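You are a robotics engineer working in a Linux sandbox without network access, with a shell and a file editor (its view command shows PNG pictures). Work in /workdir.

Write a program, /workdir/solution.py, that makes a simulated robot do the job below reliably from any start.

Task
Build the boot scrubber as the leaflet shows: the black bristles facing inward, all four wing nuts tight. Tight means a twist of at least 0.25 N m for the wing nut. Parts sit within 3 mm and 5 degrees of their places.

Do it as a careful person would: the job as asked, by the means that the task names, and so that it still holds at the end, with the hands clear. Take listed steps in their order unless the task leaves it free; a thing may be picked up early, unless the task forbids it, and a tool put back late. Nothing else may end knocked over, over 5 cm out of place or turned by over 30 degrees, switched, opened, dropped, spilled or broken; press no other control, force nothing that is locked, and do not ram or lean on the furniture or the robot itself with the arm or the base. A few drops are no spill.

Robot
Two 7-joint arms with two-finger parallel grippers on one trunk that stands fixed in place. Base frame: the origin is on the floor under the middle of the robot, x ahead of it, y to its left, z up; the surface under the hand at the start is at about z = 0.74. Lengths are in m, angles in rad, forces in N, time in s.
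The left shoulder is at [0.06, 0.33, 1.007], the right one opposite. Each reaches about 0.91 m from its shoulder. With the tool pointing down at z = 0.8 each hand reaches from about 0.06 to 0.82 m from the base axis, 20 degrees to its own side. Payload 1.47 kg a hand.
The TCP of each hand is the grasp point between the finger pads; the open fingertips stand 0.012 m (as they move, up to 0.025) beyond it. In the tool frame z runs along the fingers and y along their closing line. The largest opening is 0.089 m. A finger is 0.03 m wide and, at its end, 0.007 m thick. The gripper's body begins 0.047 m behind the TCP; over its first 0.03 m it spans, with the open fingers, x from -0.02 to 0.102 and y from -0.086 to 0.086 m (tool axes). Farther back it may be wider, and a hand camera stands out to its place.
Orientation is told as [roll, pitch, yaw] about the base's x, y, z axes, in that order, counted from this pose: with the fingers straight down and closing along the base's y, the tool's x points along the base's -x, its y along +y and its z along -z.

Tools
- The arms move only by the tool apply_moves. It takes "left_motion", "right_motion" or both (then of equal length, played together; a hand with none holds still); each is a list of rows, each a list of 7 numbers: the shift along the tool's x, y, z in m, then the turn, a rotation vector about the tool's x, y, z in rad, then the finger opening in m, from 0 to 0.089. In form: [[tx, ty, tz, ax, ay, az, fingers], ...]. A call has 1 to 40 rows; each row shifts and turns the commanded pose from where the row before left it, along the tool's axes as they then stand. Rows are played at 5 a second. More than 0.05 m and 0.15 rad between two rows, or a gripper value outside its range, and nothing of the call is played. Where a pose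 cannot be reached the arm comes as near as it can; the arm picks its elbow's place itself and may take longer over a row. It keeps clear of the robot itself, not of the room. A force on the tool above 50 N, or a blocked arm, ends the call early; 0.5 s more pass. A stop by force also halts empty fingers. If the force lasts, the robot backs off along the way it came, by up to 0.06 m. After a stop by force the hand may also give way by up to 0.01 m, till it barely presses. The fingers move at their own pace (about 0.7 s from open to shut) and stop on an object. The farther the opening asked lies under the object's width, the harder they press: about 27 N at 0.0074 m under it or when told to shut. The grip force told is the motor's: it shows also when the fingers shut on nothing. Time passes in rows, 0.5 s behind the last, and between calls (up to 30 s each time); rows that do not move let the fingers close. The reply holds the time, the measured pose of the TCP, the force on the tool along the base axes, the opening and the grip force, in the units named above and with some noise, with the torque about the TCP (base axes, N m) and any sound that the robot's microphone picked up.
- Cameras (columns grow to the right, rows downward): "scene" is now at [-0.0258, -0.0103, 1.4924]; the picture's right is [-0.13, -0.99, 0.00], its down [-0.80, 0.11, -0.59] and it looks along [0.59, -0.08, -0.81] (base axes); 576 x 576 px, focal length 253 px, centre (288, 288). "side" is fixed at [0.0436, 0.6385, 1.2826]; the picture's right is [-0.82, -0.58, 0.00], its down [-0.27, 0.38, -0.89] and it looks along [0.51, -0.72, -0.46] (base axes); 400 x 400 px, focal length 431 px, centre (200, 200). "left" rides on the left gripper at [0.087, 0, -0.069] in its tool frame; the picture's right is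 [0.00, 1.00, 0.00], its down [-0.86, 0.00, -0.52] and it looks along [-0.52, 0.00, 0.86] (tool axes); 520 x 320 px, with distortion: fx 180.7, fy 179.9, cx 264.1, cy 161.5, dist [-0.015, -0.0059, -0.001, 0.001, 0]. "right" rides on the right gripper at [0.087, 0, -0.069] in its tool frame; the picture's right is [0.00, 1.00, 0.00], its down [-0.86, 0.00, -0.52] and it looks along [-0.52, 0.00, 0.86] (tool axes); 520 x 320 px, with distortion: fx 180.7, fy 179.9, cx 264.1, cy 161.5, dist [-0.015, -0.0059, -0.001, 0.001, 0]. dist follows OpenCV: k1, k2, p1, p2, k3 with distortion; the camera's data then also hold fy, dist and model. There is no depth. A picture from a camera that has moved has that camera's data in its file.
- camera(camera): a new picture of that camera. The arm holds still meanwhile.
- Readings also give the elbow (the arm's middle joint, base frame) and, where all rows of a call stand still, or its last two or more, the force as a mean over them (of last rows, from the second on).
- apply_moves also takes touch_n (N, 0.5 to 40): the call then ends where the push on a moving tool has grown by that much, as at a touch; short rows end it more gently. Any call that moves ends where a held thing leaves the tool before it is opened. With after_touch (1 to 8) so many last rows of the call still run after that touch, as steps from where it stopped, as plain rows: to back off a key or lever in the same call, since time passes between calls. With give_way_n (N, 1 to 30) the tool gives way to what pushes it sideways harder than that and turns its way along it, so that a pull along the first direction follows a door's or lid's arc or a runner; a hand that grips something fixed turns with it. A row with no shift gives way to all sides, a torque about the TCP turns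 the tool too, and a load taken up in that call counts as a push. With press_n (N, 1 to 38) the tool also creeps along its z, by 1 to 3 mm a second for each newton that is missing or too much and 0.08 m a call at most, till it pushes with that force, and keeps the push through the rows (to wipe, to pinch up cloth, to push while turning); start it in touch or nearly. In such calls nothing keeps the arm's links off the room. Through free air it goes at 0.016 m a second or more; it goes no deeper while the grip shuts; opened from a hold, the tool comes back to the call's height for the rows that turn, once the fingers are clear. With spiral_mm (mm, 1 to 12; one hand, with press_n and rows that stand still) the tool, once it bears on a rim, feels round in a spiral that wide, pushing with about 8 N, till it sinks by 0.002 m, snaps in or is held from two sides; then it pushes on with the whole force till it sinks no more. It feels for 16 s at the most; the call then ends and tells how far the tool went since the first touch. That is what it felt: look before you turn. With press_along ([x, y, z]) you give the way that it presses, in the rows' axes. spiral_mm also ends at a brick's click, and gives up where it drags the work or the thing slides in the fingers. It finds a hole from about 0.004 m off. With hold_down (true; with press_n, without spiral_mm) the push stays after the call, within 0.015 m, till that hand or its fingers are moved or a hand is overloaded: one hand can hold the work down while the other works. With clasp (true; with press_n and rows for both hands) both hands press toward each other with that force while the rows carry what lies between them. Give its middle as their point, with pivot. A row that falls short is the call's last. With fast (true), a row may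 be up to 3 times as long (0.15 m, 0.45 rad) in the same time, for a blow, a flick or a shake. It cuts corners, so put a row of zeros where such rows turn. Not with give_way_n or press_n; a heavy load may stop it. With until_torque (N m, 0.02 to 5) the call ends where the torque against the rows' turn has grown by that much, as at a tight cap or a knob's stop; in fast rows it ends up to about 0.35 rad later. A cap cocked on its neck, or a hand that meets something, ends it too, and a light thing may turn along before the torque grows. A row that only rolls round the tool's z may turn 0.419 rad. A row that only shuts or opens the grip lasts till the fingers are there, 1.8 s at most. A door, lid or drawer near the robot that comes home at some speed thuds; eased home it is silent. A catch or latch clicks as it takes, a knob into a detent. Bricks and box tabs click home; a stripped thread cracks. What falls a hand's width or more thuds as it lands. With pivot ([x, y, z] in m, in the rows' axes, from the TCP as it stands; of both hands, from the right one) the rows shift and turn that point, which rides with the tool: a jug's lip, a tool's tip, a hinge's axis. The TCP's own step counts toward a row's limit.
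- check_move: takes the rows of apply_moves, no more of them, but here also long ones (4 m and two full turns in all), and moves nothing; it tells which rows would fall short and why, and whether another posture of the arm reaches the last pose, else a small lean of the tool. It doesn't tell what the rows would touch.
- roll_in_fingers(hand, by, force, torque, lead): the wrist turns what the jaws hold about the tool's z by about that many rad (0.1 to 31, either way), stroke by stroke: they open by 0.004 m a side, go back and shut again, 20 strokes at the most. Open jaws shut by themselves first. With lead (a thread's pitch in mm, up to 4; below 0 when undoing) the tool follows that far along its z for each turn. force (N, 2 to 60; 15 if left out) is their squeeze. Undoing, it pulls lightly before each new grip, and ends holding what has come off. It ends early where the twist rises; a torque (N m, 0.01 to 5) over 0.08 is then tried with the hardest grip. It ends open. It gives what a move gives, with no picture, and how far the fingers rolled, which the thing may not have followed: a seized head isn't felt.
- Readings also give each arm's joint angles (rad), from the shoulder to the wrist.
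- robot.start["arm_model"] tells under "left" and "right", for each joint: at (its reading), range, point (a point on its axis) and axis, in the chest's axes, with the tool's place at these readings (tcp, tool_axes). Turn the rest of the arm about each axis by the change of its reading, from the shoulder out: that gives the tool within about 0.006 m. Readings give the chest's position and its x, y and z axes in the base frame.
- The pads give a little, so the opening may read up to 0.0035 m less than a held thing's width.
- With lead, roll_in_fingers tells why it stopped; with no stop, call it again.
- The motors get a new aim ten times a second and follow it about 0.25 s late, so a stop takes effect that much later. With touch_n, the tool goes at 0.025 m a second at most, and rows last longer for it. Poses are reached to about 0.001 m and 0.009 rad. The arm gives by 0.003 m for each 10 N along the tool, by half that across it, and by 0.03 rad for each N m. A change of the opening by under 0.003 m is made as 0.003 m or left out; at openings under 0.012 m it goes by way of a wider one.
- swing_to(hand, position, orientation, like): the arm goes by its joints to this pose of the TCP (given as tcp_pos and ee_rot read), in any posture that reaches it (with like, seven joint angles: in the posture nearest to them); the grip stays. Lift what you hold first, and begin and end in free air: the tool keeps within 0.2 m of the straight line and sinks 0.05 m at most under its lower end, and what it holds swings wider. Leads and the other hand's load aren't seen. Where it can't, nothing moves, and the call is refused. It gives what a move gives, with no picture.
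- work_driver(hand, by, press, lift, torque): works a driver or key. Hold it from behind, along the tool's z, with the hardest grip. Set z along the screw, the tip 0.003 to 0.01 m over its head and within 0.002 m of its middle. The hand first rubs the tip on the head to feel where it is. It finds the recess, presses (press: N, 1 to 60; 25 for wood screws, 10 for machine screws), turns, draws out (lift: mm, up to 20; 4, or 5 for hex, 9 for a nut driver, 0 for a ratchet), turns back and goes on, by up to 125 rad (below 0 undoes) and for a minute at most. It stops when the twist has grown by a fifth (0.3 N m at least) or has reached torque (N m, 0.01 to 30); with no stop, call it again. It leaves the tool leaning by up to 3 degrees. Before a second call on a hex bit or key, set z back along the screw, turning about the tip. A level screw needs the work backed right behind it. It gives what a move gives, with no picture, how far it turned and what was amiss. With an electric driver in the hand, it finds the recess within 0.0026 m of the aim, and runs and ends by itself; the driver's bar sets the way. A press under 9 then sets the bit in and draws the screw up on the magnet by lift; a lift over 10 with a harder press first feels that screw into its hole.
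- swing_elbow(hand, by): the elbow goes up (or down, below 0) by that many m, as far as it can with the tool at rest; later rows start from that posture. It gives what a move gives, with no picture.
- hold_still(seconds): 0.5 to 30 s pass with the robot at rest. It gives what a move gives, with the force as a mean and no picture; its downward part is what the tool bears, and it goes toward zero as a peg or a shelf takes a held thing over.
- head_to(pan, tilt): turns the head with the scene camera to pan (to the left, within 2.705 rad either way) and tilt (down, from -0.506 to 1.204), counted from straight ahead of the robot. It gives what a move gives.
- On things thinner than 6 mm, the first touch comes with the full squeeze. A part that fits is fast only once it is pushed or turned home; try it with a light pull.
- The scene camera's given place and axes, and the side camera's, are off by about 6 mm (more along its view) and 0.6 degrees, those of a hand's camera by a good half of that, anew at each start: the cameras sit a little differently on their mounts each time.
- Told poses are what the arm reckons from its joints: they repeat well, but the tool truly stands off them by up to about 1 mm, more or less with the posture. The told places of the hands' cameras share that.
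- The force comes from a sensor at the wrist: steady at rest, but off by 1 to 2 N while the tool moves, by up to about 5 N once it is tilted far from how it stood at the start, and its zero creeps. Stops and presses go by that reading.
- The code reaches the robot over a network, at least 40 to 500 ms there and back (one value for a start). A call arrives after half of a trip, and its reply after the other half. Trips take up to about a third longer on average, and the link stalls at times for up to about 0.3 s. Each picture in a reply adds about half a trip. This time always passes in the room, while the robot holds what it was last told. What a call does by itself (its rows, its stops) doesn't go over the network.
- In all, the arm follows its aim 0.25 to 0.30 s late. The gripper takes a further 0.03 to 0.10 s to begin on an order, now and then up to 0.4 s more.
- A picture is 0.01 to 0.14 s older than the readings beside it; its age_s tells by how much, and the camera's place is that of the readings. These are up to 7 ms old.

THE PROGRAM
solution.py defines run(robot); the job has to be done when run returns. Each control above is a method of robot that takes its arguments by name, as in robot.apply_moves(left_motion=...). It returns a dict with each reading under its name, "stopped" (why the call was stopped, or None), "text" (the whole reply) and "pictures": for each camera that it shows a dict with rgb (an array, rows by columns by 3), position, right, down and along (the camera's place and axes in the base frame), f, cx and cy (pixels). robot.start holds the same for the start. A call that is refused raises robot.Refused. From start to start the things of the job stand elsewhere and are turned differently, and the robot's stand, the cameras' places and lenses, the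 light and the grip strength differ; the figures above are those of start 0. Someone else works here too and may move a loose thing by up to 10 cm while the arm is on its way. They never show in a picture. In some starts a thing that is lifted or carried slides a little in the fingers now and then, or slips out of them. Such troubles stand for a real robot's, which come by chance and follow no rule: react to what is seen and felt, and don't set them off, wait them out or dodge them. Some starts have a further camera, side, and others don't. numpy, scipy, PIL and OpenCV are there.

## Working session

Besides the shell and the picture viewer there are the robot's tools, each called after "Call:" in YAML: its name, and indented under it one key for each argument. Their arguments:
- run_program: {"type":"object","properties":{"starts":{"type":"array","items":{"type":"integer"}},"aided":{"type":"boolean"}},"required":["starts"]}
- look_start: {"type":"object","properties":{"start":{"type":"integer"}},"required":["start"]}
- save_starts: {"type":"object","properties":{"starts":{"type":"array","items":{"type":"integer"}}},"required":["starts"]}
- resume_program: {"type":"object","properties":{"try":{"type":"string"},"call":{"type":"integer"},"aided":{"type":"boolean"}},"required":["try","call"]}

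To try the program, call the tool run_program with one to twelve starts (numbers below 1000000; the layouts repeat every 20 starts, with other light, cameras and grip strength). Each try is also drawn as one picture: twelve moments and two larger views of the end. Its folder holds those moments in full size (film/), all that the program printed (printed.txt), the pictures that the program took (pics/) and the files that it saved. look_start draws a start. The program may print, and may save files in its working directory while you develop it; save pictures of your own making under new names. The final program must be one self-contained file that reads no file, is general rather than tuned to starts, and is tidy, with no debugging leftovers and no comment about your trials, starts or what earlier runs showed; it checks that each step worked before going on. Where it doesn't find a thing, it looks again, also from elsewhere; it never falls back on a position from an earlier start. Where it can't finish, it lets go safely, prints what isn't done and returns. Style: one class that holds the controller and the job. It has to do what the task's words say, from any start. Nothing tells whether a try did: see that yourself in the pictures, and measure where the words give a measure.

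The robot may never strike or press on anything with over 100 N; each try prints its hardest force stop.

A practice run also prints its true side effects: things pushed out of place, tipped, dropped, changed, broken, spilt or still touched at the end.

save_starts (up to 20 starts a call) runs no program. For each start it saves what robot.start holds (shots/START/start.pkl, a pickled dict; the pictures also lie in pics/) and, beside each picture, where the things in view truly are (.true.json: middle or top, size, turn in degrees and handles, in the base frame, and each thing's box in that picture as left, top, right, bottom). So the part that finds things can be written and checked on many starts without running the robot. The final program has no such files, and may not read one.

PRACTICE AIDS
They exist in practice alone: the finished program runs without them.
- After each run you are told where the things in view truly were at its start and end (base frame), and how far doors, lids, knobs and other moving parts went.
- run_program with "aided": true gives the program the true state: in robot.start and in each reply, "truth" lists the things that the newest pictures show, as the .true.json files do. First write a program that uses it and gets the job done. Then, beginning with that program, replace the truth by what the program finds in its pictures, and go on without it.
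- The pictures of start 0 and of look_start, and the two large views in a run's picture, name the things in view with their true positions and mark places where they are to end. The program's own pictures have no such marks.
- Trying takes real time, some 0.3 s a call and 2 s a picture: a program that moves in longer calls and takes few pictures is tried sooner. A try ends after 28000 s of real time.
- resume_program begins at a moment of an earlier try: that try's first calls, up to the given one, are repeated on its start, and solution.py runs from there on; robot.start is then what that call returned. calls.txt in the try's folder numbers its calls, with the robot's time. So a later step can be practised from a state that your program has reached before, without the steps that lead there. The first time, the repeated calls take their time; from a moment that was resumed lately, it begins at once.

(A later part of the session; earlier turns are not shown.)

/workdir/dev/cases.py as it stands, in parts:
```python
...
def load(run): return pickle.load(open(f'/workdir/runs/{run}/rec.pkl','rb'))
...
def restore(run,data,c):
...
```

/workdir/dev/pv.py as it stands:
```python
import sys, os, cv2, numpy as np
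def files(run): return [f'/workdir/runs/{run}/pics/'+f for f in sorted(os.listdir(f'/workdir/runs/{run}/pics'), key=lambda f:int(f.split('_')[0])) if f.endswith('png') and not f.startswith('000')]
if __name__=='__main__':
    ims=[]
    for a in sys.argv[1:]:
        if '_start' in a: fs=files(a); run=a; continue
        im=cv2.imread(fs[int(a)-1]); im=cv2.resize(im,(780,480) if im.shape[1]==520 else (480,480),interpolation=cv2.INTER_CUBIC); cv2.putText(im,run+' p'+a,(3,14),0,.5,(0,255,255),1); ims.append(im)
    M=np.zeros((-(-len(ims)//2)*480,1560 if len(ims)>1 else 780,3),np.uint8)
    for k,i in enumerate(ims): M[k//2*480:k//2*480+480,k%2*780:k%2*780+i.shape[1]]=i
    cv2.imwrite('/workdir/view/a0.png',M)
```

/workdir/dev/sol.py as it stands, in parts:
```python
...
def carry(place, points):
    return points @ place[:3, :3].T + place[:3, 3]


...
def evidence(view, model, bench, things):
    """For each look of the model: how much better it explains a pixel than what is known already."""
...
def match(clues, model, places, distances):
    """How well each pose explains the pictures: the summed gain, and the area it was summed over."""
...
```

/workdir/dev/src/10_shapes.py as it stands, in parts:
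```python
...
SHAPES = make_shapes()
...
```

```bash
cd /workdir/dev; cat ph1.txt ph2.txt | sed 's/_start/-/' > ph.txt; python - <<'E'
import re,numpy as np
R=[]
for l in open('ph.txt'):
    m=re.match(r'(\S+) (\d+) err(\d+) t(\d+) z(\S+) Q(\S+) \[(.*?)\] (.*)',l)
    if not m: print(l); continue
    fe=np.array(eval(m[8])); n=fe[:,0]; grey=(fe[:,1]*n).sum()/max(n.sum(),1); yel=(fe[:,2]*n).sum()/max(n.sum(),1)
    R.append((m[1],int(m[2]),int(m[3]),int(m[4]),float(m[5]),float(m[6]),grey,yel,m[7],n))
T=[r for r in R if r[2]<7]; F=[r for r in R if r[2]>=7]
print(len(T),len(F))
for name,S in (('true loose',[r for r in T if r[4]<0.835]),('true stud',[r for r in T if r[4]>=0.835]),('false',F)):
    print(name,len(S))
    for k,nm in ((5,'Q'),(6,'grey'),(7,'yel')): print('  ',nm,np.percentile([r[k] for r in S],[0,2,10,50,90,98,100]).round(2))
print('lowest true');
for r in sorted(T,key=lambda r:r[5])[:12]: print(r[:6],round(r[6],2),round(r[7],2),r[8:])
print('highest false');
for r in sorted(F,key=lambda r:-r[5])[:22]: print(r[:6],round(r[6],2),round(r[7],2),r[8:])
E
```

```text
247 119
true loose 159
   Q [0.18 0.28 1.14 1.87 2.17 2.4  2.48]
   grey [0.05 0.29 0.38 0.54 0.72 0.8  0.88]
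   yel [0.   0.   0.   0.02 0.15 0.26 0.58]
true stud 88
   Q [-0.2   0.23  0.68  1.01  1.33  1.44  1.74]
   grey [0.18 0.22 0.33 0.46 0.56 0.59 0.66]
   yel [0.   0.   0.01 0.04 0.11 0.15 0.2 ]
false 119
   Q [-2.72 -2.43 -1.84 -0.19  0.82  1.53  1.76]
   grey [0.   0.   0.   0.14 0.59 0.75 0.98]
   yel [0.   0.   0.01 0.15 0.5  0.8  0.9 ]
lowest true
('022-98', 706, 1, 1, 0.842, -0.2) 0.47 0.14 ('-0.31 -0.1 ', array([678., 711.]))
('019-65', 521, 1, 0, 0.844, 0.02) 0.33 0.08 (' 0.26 -0.22', array([765., 788.]))
('019-65', 973, 1, 171, 0.796, 0.18) 0.33 0.24 ('-0.48  0.9 ', array([541., 501.]))
('019-65', 997, 1, 176, 0.794, 0.2) 0.29 0.15 ('-0.56  1.18', array([536., 450.]))
('019-65', 984, 1, 172, 0.795, 0.25) 0.37 0.22 ('-0.36  0.95', array([547., 483.]))
('019-65', 303, 2, 11, 0.806, 0.27) 0.42 0.21 (' 0.69 -0.28', array([765., 577.]))
('019-65', 535, 0, 1, 0.84, 0.3) 0.21 0.12 (' 0.76 -0.26', array([780., 565.]))
('022-80', 329, 0, 0, 0.751, 0.33) 0.53 0.04 ('0.41 0.19', array([672., 470.]))
('022-89', 433, 0, 0, 0.843, 0.4) 0.51 0.03 ('0.64 0.19', array([691., 802.]))
('019-65', 286, 0, 2, 0.805, 0.43) 0.49 0.17 ('0.24 0.63', array([324., 798.]))
('020-65', 481, 1, 0, 0.842, 0.44) 0.33 0.11 ('0.55 0.34', array([682., 726.]))
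('017-58', 446, 1, 0, 0.843, 0.54) 0.5 0.11 ('0.7  0.42', array([694., 750.]))
highest false
('022-89', 1293, 224, 26, 0.756, 1.76) 0.1 0.55 ('0.   1.76', array([  0., 621.]))
('022-89', 2921, 250, 51, 0.754, 1.56) 0.49 0.33 ('     1.69 -45921.75', array([197.,  47.]))
('019-65', 689, 256, 97, 0.855, 1.54) 0.98 0.0 ('-0.59  1.66', array([ 29., 797.]))
('022-89', 3432, 323, 123, 0.831, 1.51) 0.53 0.71 ('1.51 0.  ', array([639.,   0.]))
('019-65', 787, 142, 0, 0.747, 1.28) 0.27 0.21 ('1.28 1.26', array([296., 146.]))
('022-89', 2193, 26, 119, 0.827, 1.17) 0.67 0.03 ('1.02 1.31', array([578., 439.]))
('022-89', 1600, 235, 35, 0.745, 1.12) 0.14 0.37 ('1.81 0.94', array([303., 328.]))
('019-65', 804, 98, 36, 0.782, 0.98) 0.72 0.0 ('0.   0.98', array([  1., 234.]))
('022-89', 2596, 223, 0, 0.751, 0.94) 0.0 0.41 ('0.94 0.  ', array([273.,   0.]))
('022-89', 3094, 17, 168, 0.762, 0.9) 0.56 0.0 ('0.9 0. ', array([434.,   0.]))
('019-65', 1030, 141, 138, 0.748, 0.88) 0.27 0.05 ('0.88 0.  ', array([284.,   0.]))
('019-65', 718, 468, 120, 0.763, 0.85) 0.2 0.63 ('0.85 0.  ', array([519.,   0.]))
('022-89', 2783, 227, 0, 0.75, 0.81) 0.02 0.34 ('0.81 0.  ', array([281.,   0.]))
('022-89', 3675, 239, 90, 0.75, 0.78) 0.01 0.62 ('0.   0.78', array([  0., 360.]))
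('022-89', 2426, 18, 113, 0.764, 0.76) 0.28 0.06 (' 1.83 -0.66', array([321., 190.]))
('019-65', 677, 140, 0, 0.749, 0.73) 0.32 0.09 ('0.   0.73', array([  0., 285.]))
('019-65', 559, 9, 31, 0.807, 0.72) 0.63 0.03 (' 0.74 -3.  ', array([627.,   2.]))
('019-65', 1205, 144, 148, 0.753, 0.7) 0.46 0.01 ('0.7 0. ', array([758.,   0.]))
('022-89', 3343, 26, 142, 0.77, 0.68) 0.27 0.15 (' 1.37 -0.3 ', array([343., 169.]))
('022-89', 3424, 284, 18, 0.856, 0.67) 0.49 0.26 ('0.67 0.  ', array([1508.,    0.]))
('019-65', 945, 8, 32, 0.804, 0.63) 0.59 0.14 ('0.28 1.  ', array([ 346., 1134.]))
('022-89', 3204, 18, 125, 0.765, 0.61) 0.34 0.13 (' 2.04 -1.68', array([425., 223.]))
```

```bash
cd /workdir/dev; grep "022-80" ph.txt | awk '{e=substr($3,4)+0; if(e>=7) print}' | cut -c1-130 | head -12; echo; cat ph.txt | grep -v 022-80 | awk '{e=substr($3,4)+0; q=substr($6,2)+0; if(e>=7 && q>0.1) print}' | cut -c1-140
```

```text
022-80 451 err130 t131 z0.801 Q-0.95 [-2.95 -0.51] [[104.0, 0.0, 0.82], [967.0, 0.0, 0.12]]
022-80 470 err130 t126 z0.805 Q-1.53 [-1.58 -1.46] [[604.0, 0.0, 0.28], [662.0, 0.0, 0.55]]
022-80 492 err130 t121 z0.801 Q-1.49 [-1.46 -1.52] [[547.0, 0.0, 0.47], [595.0, 0.0, 0.53]]
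022-80 511 err129 t123 z0.801 Q-1.81 [-1.61 -2.02] [[587.0, 0.0, 0.33], [657.0, 0.0, 0.47]]
022-80 525 err123 t127 z0.808 Q-1.67 [-2.2  -1.11] [[494.0, 0.0, 0.59], [487.0, 0.0, 0.3]]
022-80 549 err123 t121 z0.806 Q-1.66 [-1.27 -2.06] [[588.0, 0.0, 0.37], [638.0, 0.0, 0.55]]
022-80 561 err125 t122 z0.806 Q-1.86 [-1.73 -2.02] [[683.0, 0.0, 0.43], [668.0, 0.0, 0.34]]
022-80 581 err125 t123 z0.808 Q-1.77 [-1.49 -2.1 ] [[684.0, 0.0, 0.35], [648.0, 0.0, 0.4]]
022-80 598 err123 t128 z0.807 Q-1.51 [-1.54 -1.48] [[610.0, 0.0, 0.36], [635.0, 0.0, 0.45]]
022-80 622 err124 t127 z0.808 Q-1.83 [-1.49 -2.18] [[626.0, 0.0, 0.3], [642.0, 0.0, 0.56]]
022-80 640 err124 t128 z0.808 Q-1.97 [-1.86 -2.09] [[611.0, 0.0, 0.36], [631.0, 0.0, 0.47]]
022-80 665 err127 t120 z0.801 Q-1.50 [-1.37 -1.65] [[648.0, 0.0, 0.32], [510.0, 0.0, 0.29]]

019-65 559 err9 t31 z0.807 Q0.72 [ 0.74 -3.  ] [[627.0, 0.63, 0.03], [2.0, 0.0, 0.0]]
019-65 587 err12 t21 z0.808 Q0.31 [0.43 0.2 ] [[432.0, 0.59, 0.08], [454.0, 0.57, 0.13]]
019-65 627 err14 t31 z0.809 Q0.34 [-0.06  0.74] [[331.0, 0.38, 0.15], [323.0, 0.67, 0.08]]
019-65 677 err140 t0 z0.749 Q0.73 [0.   0.73] [[0.0, -1.0, -1.0], [285.0, 0.32, 0.09]]
019-65 689 err256 t97 z0.855 Q1.54 [-0.59  1.66] [[29.0, 1.0, 0.0], [797.0, 0.98, 0.0]]
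019-65 718 err468 t120 z0.763 Q0.85 [0.85 0.  ] [[519.0, 0.2, 0.63], [0.0, -1.0, -1.0]]
019-65 723 err443 t0 z0.752 Q0.28 [0.34 0.19] [[753.0, 0.0, 0.65], [1031.0, 0.14, 0.81]]
019-65 787 err142 t0 z0.747 Q1.28 [1.28 1.26] [[296.0, 0.32, 0.2], [146.0, 0.16, 0.23]]
019-65 804 err98 t36 z0.782 Q0.98 [0.   0.98] [[1.0, 0.0, 0.0], [234.0, 0.72, 0.0]]
019-65 921 err8 t18 z0.804 Q0.51 [ 0.92 -0.5 ] [[601.0, 0.68, 0.07], [128.0, 0.4, 0.08]]
019-65 929 err13 t20 z0.809 Q0.26 [0.45 0.1 ] [[318.0, 0.63, 0.1], [367.0, 0.6, 0.07]]
019-65 945 err8 t32 z0.804 Q0.63 [0.28 1.  ] [[346.0, 0.35, 0.29], [1134.0, 0.66, 0.09]]
019-65 1030 err141 t138 z0.748 Q0.88 [0.88 0.  ] [[284.0, 0.27, 0.05], [0.0, -1.0, -1.0]]
019-65 1155 err13 t25 z0.807 Q0.37 [0.42 0.32] [[345.0, 0.64, 0.02], [312.0, 0.53, 0.14]]
019-65 1205 err144 t148 z0.753 Q0.70 [0.7 0. ] [[758.0, 0.46, 0.01], [0.0, -1.0, -1.0]]
019-65 1325 err300 t0 z0.751 Q0.27 [ 0.56 -0.  ] [[203.0, 0.79, 0.28], [165.0, 0.25, 0.66]]
022-89 743 err238 t121 z0.744 Q0.37 [0.41 0.33] [[485.0, 1.0, 0.0], [625.0, 0.0, 0.02]]
022-89 893 err23 t123 z0.769 Q0.56 [ 1.94 -1.52] [[429.0, 0.51, 0.07], [213.0, 0.0, 0.22]]
022-89 1265 err24 t124 z0.770 Q0.37 [ 1.65 -1.5 ] [[435.0, 0.54, 0.04], [211.0, 0.0, 0.29]]
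022-89 1293 err224 t26 z0.756 Q1.76 [0.   1.76] [[0.0, -1.0, -1.0], [621.0, 0.1, 0.55]]
022-89 1415 err19 t124 z0.766 Q0.47 [ 1.86 -1.61] [[426.0, 0.52, 0.05], [220.0, 0.0, 0.23]]
022-89 1445 err239 t145 z0.753 Q0.58 [0.58 0.  ] [[434.0, 0.02, 0.19], [0.0, -1.0, -1.0]]
022-89 1515 err328 t71 z0.753 Q0.11 [-0.16  0.47] [[350.0, 0.59, 0.0], [392.0, 0.0, 0.0]]
022-89 1567 err24 t128 z0.770 Q0.38 [ 1.84 -1.78] [[436.0, 0.53, 0.06], [228.0, 0.0, 0.2]]
022-89 1600 err235 t35 z0.745 Q1.12 [1.81 0.94] [[303.0, 0.25, 0.49], [328.0, 0.04, 0.26]]
022-89 1839 err25 t123 z0.771 Q0.50 [ 1.83 -1.52] [[436.0, 0.51, 0.05], [219.0, 0.0, 0.26]]
022-89 1969 err27 t32 z0.773 Q0.34 [ 1.53 -1.07] [[342.0, 0.56, 0.02], [243.0, 0.02, 0.26]]
022-89 2193 err26 t119 z0.827 Q1.17 [1.02 1.31] [[578.0, 0.66, 0.02], [439.0, 0.68, 0.04]]
022-89 2426 err18 t113 z0.764 Q0.76 [ 1.83 -0.66] [[321.0, 0.45, 0.02], [190.0, 0.0, 0.13]]
022-89 2434 err19 t108 z0.764 Q0.39 [-0.14  0.82] [[305.0, 0.41, 0.06], [281.0, 0.47, 0.0]]
022-89 2544 err478 t66 z0.752 Q0.18 [-0.07  0.46] [[365.0, 0.0, 0.0], [396.0, 0.0, 0.01]]
022-89 2552 err514 t162 z0.746 Q0.28 [0.21 0.35] [[296.0, 0.24, 0.0], [372.0, 0.27, 0.01]]
022-89 2566 err16 t109 z0.762 Q0.32 [ 1.66 -1.06] [[301.0, 0.51, 0.05], [178.0, 0.0, 0.12]]
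022-89 2596 err223 t0 z0.751 Q0.94 [0.94 0.  ] [[273.0, 0.0, 0.41], [0.0, -1.0, -1.0]]
022-89 2679 err289 t0 z0.746 Q0.21 [ 0.41 -0.02] [[682.0, 0.0, 0.55], [417.0, 0.06, 0.36]]
022-89 2691 err223 t136 z0.786 Q0.49 [ 1.52 -0.45] [[242.0, 0.57, 0.0], [341.0, 0.11, 0.12]]
022-89 2783 err227 t0 z0.750 Q0.81 [0.81 0.  ] [[281.0, 0.02, 0.34], [0.0, -1.0, -1.0]]
022-89 2921 err250 t51 z0.754 Q1.56 [     1.69 -45921.75] [[197.0, 0.61, 0.29], [47.0, 0.0, 0.49]]
022-89 3094 err17 t168 z0.762 Q0.90 [0.9 0. ] [[434.0, 0.56, 0.0], [0.0, -1.0, -1.0]]
022-89 3204 err18 t125 z0.765 Q0.61 [ 2.04 -1.68] [[425.0, 0.52, 0.05], [223.0, 0.0, 0.27]]
022-89 3343 err26 t142 z0.770 Q0.68 [ 1.37 -0.3 ] [[343.0, 0.4, 0.11], [169.0, 0.0, 0.24]]
022-89 3424 err284 t18 z0.856 Q0.67 [0.67 0.  ] [[1508.0, 0.49, 0.26], [0.0, -1.0, -1.0]]
022-89 3432 err323 t123 z0.831 Q1.51 [1.51 0.  ] [[639.0, 0.53, 0.71], [0.0, -1.0, -1.0]]
022-89 3583 err248 t127 z0.745 Q0.18 [0.28 0.1 ] [[438.0, 0.97, 0.01], [671.0, 0.0, 0.0]]
022-89 3618 err105 t137 z0.748 Q0.19 [0.04 0.33] [[416.0, 0.0, 0.08], [333.0, 0.0, 0.13]]
022-89 3646 err30 t21 z0.776 Q0.28 [ 0.76 -0.21] [[353.0, 0.41, 0.08], [229.0, 0.02, 0.23]]
022-89 3675 err239 t90 z0.750 Q0.78 [0.   0.78] [[0.0, -1.0, -1.0], [360.0, 0.01, 0.62]]
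022-89 3874 err567 t154 z0.760 Q0.28 [0.28 0.  ] [[867.0, 0.0, 0.32], [0.0, -1.0, -1.0]]
```

```bash
cd /workdir/dev; cat > t_top.py <<'E'
import re,glob,sys,pickle,numpy as np
for f in sorted(sum([glob.glob(f'/workdir/runs/{p}*/log.txt') for p in sys.argv[1:]],[])):
    L=open(f).read().split('\n'); rec=None
    for i,l in enumerate(L):
        m=re.search(r'> pick wing nut<(\S+) (\S+) (\S+) y(\S+) t(\S+)> plan\((\w+) c(\S+) seat(\S+) ax(\S+) w(\S+) op(\S+) gc(\S+) <(\S+) (\S+) (\S+) y(\S+) t(\S+)> tw\S+ -> <\S+ \S+ \S+ y\S+ t(\S+)>',l)
        if not m or float(m[5])<20: continue
        j=next(k for k in range(i,len(L)) if 'pick =' in L[k])
        tr=next((q for q in L[i:j] if 'track =' in q),''); e=re.search(r'ERR\[(.*?)\] tt(\d+)',tr)
        if e and np.linalg.norm([float(x) for x in e[1].split()])>12: continue
        rec=rec or pickle.load(open(f.replace('log.txt','rec.pkl'),'rb'))[1]
        a,b=int(l.split()[0]),int(L[j].split()[0]); h=m[6]
        ws=[r[h+'_width'] for n,k,r in rec[a:b] if n=='apply_moves' and k.get(h+'_motion')==[[0,0,0,0,0,0,0.0]]]
        nx=next((q for q in L[j:] if 'inspect =' in q),''); t2=re.search(r'tt(\d+)',nx)
        print(f.split('/')[3][1:].replace('_start','-'),a,f't{float(m[5]):.0f}/{e and e[2]} z{float(m[3])*1e3-740:.0f} ax{m[9]} c{m[7]} gc{m[12]} lean{180-float(m[17]):.0f}>{180-float(m[18]):.0f}','track' if 'False' in tr else '',ws,'OK' if 'True' in L[j] else 'FAIL','->',t2 and t2[1], e and ' '.join(e[1].split()))
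E
python t_top.py 017 018 019 020 022
```

```text
17-46 409 t35/35 z4 ax1 c2.2 gc0.6 lean14>23  [0.018] OK -> 0 0. -0.4 -1.4
17-50 567 t98/90 z9 ax0 c4.3 gc0.5 lean12>58  [0.0408] OK -> 0 -1.6 0.1 -1.3
17-51 528 t90/90 z8 ax0 c3.7 gc0.0 lean0>60  [0.0407] OK -> 0 -0.5 0.5 -0.5
17-55 531 t125/124 z13 ax0 c9.3 gc0.0 lean1>35  [0.0411] OK -> 108 1. -0.7 -1.3
17-55 551 t112/108 z13 ax0 c6.1 gc1.1 lean23>60  [0.0411] OK -> 0 1.2 -0. 0.2
17-58 585 t179/180 z21 ax0 c11.9 gc0.4 lean1>40  [0.041] OK -> 90 0. 1. -0.6
17-58 609 t90/90 z8 ax0 c3.8 gc0.5 lean12>64  [0.0407] OK -> 0 0.1 -0.4 -1.3
18-70 171 t101/90 z11 ax0 c4.4 gc0.5 lean12>61  [0.0406] OK -> 0 -0.2 0.4 -0.6
18-75 507 t124/124 z13 ax0 c9.2 gc0.0 lean1>34  [0.0412] OK -> 90 0.2 0.8 -1.2
18-75 527 t93/90 z9 ax0 c4.0 gc0.5 lean12>52  [0.0412] OK -> 0 -0.1 0.8 -0.
19-65 348 t91/90 z64 ax0 c8.5 gc0.7 lean0>62  [0.0407] OK -> 90 -0.6 1.2 0.4
19-65 366 t91/90 z9 ax0 c5.5 gc1.9 lean15>65  [0.0152] FAIL -> 90 0.9 -0.7 -0.2
19-65 381 t102/90 z11 ax0 c7.9 gc1.9 lean15>61  [0.0111] FAIL -> 124 0.3 -0.2 -0.3
19-65 394 t123/124 z12 ax0 c9.1 gc0.0 lean1>33  [0.0411] OK -> 0 0. 0.2 -1.
19-65 567 t40/155 z61 ax0 c4.4 gc1.1 lean23>22  [0.0] FAIL -> 164 2.8 -0.5 11.6
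19-65 591 t21/164 z58 ax0 c4.0 gc2.5 lean24>3  [0.0] FAIL -> 166 1.5 -2.8 11.4
19-65 606 t24/166 z57 ax0 c3.0 gc0.0 lean14>20 track [] FAIL -> 166 -0.1 -3.1 10.5
19-65 950 t168/166 z67 ax0 c17.9 gc1.9 lean4>51  [] FAIL -> 169 0.6 -0.7 0.6
19-65 964 t170/169 z66 ax0 c18.2 gc2.4 lean15>37  [] FAIL -> 170 0.7 -0.3 -0.
19-65 975 t171/170 z66 ax0 c19.3 gc2.2 lean10>48  [] FAIL -> 173 1.1 0.2 0.1
19-65 985 t172/173 z66 ax0 c19.6 gc1.9 lean5>46  [0.0181] FAIL -> 180 0.8 0.1 0.3
20-65 35 t92/90 z8 ax0 c4.5 gc0.5 lean12>51  [0.0407] OK -> 0 0.3 0.1 -0.7
20-65 492 t129/124 z10 ax0 c14.3 gc1.9 lean15>52  [] FAIL -> 124 -1. 0.6 -3.3
20-65 506 t124/124 z13 ax0 c13.7 gc1.4 lean12>34  [0.0115] FAIL -> 90 0.5 0.4 -0.2
20-65 527 t88/90 z8 ax0 c9.8 gc2.8 lean10>59  [0.0111] FAIL -> 90 0.1 1.2 -0.5
20-65 541 t146/90 z15 ax0 c21.7 gc0.3 lean0>0 track [] FAIL -> 90 0.1 -1.4 -2.4
20-65 549 t90/90 z9 ax0 c21.2 gc0.2 lean12>12  [0.0411] OK -> 90 0.2 -0.9 0.3
20-65 568 t89/90 z8 ax0 c4.9 gc0.7 lean23>37  [0.0137] FAIL -> 90 0.4 0.8 -0.3
20-65 584 t95/90 z10 ax0 c6.9 gc1.9 lean15>54  [0.0111] FAIL -> 90 1.3 0.2 -0.1
20-65 598 t103/90 z9 ax0 c4.3 gc0.5 lean12>62  [0.0407] OK -> 0 -1.6 1.4 -2.5
22-84 299 t124/124 z13 ax0 c9.2 gc0.0 lean1>34  [0.0412] OK -> 90 -0.1 -0.2 -0.7
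22-84 318 t96/90 z10 ax0 c4.1 gc0.5 lean12>55  [0.0407] OK -> 90 0.5 -1.1 -0.4
22-84 335 t94/90 z9 ax0 c4.0 gc0.5 lean12>53  [0.0407] OK -> 0 -0.1 -0.7 -0.6
22-86 518 t34/35 z6 ax1 c2.1 gc0.6 lean14>22  [0.018] OK -> 0 0.2 0. 0.5
22-89 457 t90/90 z8 ax0 c4.8 gc0.5 lean12>64  [0.041] OK -> 90 -0.8 1.3 -1.2
22-89 476 t90/90 z9 ax0 c6.2 gc2.1 lean25>52  [0.0] FAIL -> 90 0.4 1. 0.4
22-89 493 t97/90 z14 ax0 c6.8 gc2.8 lean36>34  [0.0] FAIL -> 90 3.8 3. 1.7
22-89 509 t99/90 z15 ax0 c7.4 gc2.8 lean36>35  [0.0] FAIL -> 90 4.2 3.8 1.6
22-89 524 t100/90 z9 ax0 c28.7 gc2.6 lean25>23 track [] FAIL -> 90 -2.2 -0.5 -1.8
22-89 535 t88/90 z8 ax0 c26.3 gc2.4 lean15>12  [0.0059] FAIL -> 90 -0.4 0.9 -0.5
22-89 549 t93/90 z9 ax0 c9.3 gc2.8 lean36>29  [0.0] FAIL -> 124 -0.1 0.3 -1.
22-89 571 t40/38 z6 ax1 c2.0 gc0.4 lean24>16  [0.0179] OK -> 0 0.3 -0.5 0.1
22-90 534 t96/90 z10 ax0 c4.2 gc0.5 lean12>55  [0.0413] OK -> 0 0.4 0. -0.3
22-98 580 t38/38 z6 ax1 c2.4 gc0.2 lean15>26  [0.018] FAIL -> 16 -0.7 -1. 0.3
22-99 334 t100/90 z11 ax0 c4.2 gc0.5 lean12>60  [0.0409] OK -> 0 -0.8 0.5 -0.5
```

```bash
cd /workdir/dev; cat > t_top2.py <<'E'
import re,glob,sys,pickle,numpy as np,collections
S=collections.defaultdict(list)
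for f in sorted(sum([glob.glob(f'/workdir/runs/{p}*/log.txt') for p in sys.argv[1:]],[])):
    L=open(f).read().split('\n')
    for i,l in enumerate(L):
        m=re.search(r'> pick (\w+) \w+<(\S+) (\S+) (\S+) y(\S+) t(\S+)> plan\((\w+) c(\S+) seat(\S+) ax(\S+) w(\S+) op(\S+) gc(\S+) <(\S+) (\S+) (\S+) y(\S+) t(\S+)> tw\S+ -> <\S+ \S+ \S+ y\S+ t(\S+)>',l)
        if not m or (m[1]=='wing' and float(m[6])>20): continue
        j=next(k for k in range(i,len(L)) if 'pick =' in L[k])
        tr=next((q for q in L[i:j] if 'track =' in q),''); e=re.search(r'ERR\[(.*?)\] tt(\d+)',tr)
        if 'False' in tr or not tr: S[m[1],'moved/track'].append(f.split('/')[3][1:].replace('_start','-')+':'+l.split()[0]+(':%.0f'%np.linalg.norm([float(x) for x in e[1].split()]) if e else '')); continue
        if e and np.linalg.norm([float(x) for x in e[1].split()])>25: continue
        S[m[1],'up' if float(m[6])<8 else 'tilted','gc>1.3' if float(m[13])>1.3 else 'plain','OK' if 'True' in L[j] else 'FAIL'].append(f.split('/')[3][1:].replace('_start','-')+':'+l.split()[0]+f'(t{m[6]} gc{m[13]} l{180-float(m[18]):.0f})')
for k in sorted(S): print(k,len(S[k]),' '.join(S[k][:14]) if k[-1]!='OK' or (k[0]=='wing' and 'gc>1.3' in k) else '')
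E
python t_top2.py 017 018 020 022
```

```text
('mud', 'tilted', 'plain', 'OK') 1 
('mud', 'up', 'gc>1.3', 'OK') 1 
('mud', 'up', 'plain', 'OK') 27 
('side', 'moved/track') 2 17-51:140:95 22-89:185:86
('side', 'tilted', 'plain', 'OK') 2 
('side', 'up', 'plain', 'OK') 59 
('sole', 'moved/track') 3 22-90:67:73 22-92:37:54 22-99:38:63
('sole', 'tilted', 'plain', 'FAIL') 1 22-89:78(t94.5 gc1.1 l12)
('sole', 'tilted', 'plain', 'OK') 3 
('sole', 'up', 'plain', 'FAIL') 1 17-50:58(t0.0 gc0.0 l0)
('sole', 'up', 'plain', 'OK') 55 
('wing', 'moved/track') 3 18-75:548:54 22-89:2680:289 22-89:2982:95
('wing', 'tilted', 'plain', 'OK') 1 
('wing', 'up', 'gc>1.3', 'FAIL') 15 17-58:699(t0.1 gc1.4 l0) 17-58:786(t0.0 gc1.4 l10) 17-58:824(t0.1 gc1.4 l10) 17-58:852(t0.0 gc2.1 l10) 17-58:867(t0.1 gc1.6 l15) 17-58:882(t0.0 gc1.6 l15) 17-58:948(t0.2 gc2.8 l10) 17-58:964(t0.0 gc2.4 l25) 17-58:975(t0.0 gc2.9 l15) 18-78:568(t0.3 gc1.6 l15) 18-78:580(t0.0 gc1.6 l15) 18-78:591(t0.0 gc2.0 l10) 18-78:608(t0.0 gc1.8 l25) 20-65:344(t0.0 gc2.5 l25)
('wing', 'up', 'gc>1.3', 'OK') 9 17-50:451(t0.0 gc1.4 l0) 17-58:714(t0.0 gc1.4 l10) 17-58:734(t0.0 gc1.4 l10) 17-58:764(t0.0 gc1.4 l10) 18-67:421(t0.0 gc1.4 l0) 18-70:422(t0.0 gc1.4 l0) 18-77:501(t0.0 gc1.4 l0) 22-90:419(t0.0 gc1.4 l0) 22-94:556(t0.0 gc1.4 l0)
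('wing', 'up', 'plain', 'FAIL') 13 17-41:452(t2.3 gc0.0 l0) 17-58:647(t0.0 gc0.0 l0) 17-58:662(t0.0 gc0.7 l0) 17-58:674(t0.0 gc0.2 l12) 17-58:686(t0.1 gc0.2 l12) 17-58:797(t0.0 gc0.6 l0) 17-58:810(t0.1 gc0.0 l0) 17-58:835(t0.2 gc0.0 l0) 17-58:894(t0.0 gc0.7 l0) 17-58:907(t0.1 gc0.2 l12) 17-58:920(t0.1 gc0.2 l12) 17-58:932(t0.2 gc0.0 l0) 18-62:172(t0.0 gc0.0 l0)
('wing', 'up', 'plain', 'OK') 117 
```

```bash
cd /workdir/dev; cat > t_ph2.py <<'E'
from cases import *
import collections
S=collections.defaultdict(list)
for run in sys.argv[1:]:
    data=load(run)
    for c in data[2]:
        if c['name']!='recognise' or c.get('result') is None or c['args'][1].kind=='wing nut': continue
        kind=c['args'][1].kind; model=SHAPES[kind]; place=c['result']; mid=carry(place,model.middle)
        err=min([np.linalg.norm(mid-o['centre']) for o in c['truth'] if o['name']==kind] or [1])
        job,(views,thing,radius,guesses)=restore(run,data,c); others=[o for o in job.things if o is not thing]
        clues=[evidence(v,model,job.bench,others) for v in views]
        m,a=match(clues,model,place[None],[1.0]*2); S[kind,err<0.008].append(round(float(m[0]/a[0]),2))
for k in S: print(k,len(S[k]),sorted(S[k])[:8],np.median(S[k]))
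E
(python t_ph2.py 022_start80 022_start84 022_start98 022_start99 022_start92 022_start93 018_start78 017_start50 018_start61 > ph1.txt 2>&1 &  python t_ph2.py 022_start89 022_start86 017_start58 022_start94 022_start96 022_start88 022_start90 017_start55 018_start70 > ph2.txt 2>&1; wait); cat ph1.txt ph2.txt
```

```text
('sole brush', np.True_) 43 [1.18, 1.23, 1.25, 1.5, 1.53, 1.56, 1.57, 1.58] 1.85
('mud bar', np.True_) 18 [-0.02, 0.18, 0.2, 0.23, 0.26, 0.39, 0.45, 0.92] 1.03
('side brush', np.True_) 40 [0.81, 0.89, 0.9, 0.92, 0.99, 1.01, 1.06, 1.16] 1.625
('sole brush', np.True_) 40 [1.39, 1.44, 1.46, 1.56, 1.58, 1.58, 1.59, 1.59] 1.93
('mud bar', np.True_) 18 [-0.24, 0.18, 0.51, 0.56, 0.59, 0.61, 0.7, 0.82] 0.865
('side brush', np.True_) 40 [0.43, 0.77, 0.94, 0.95, 0.96, 1.04, 1.05, 1.1] 1.55
('mud bar', np.False_) 2 [-0.37, 0.27] -0.04999999999999999
```

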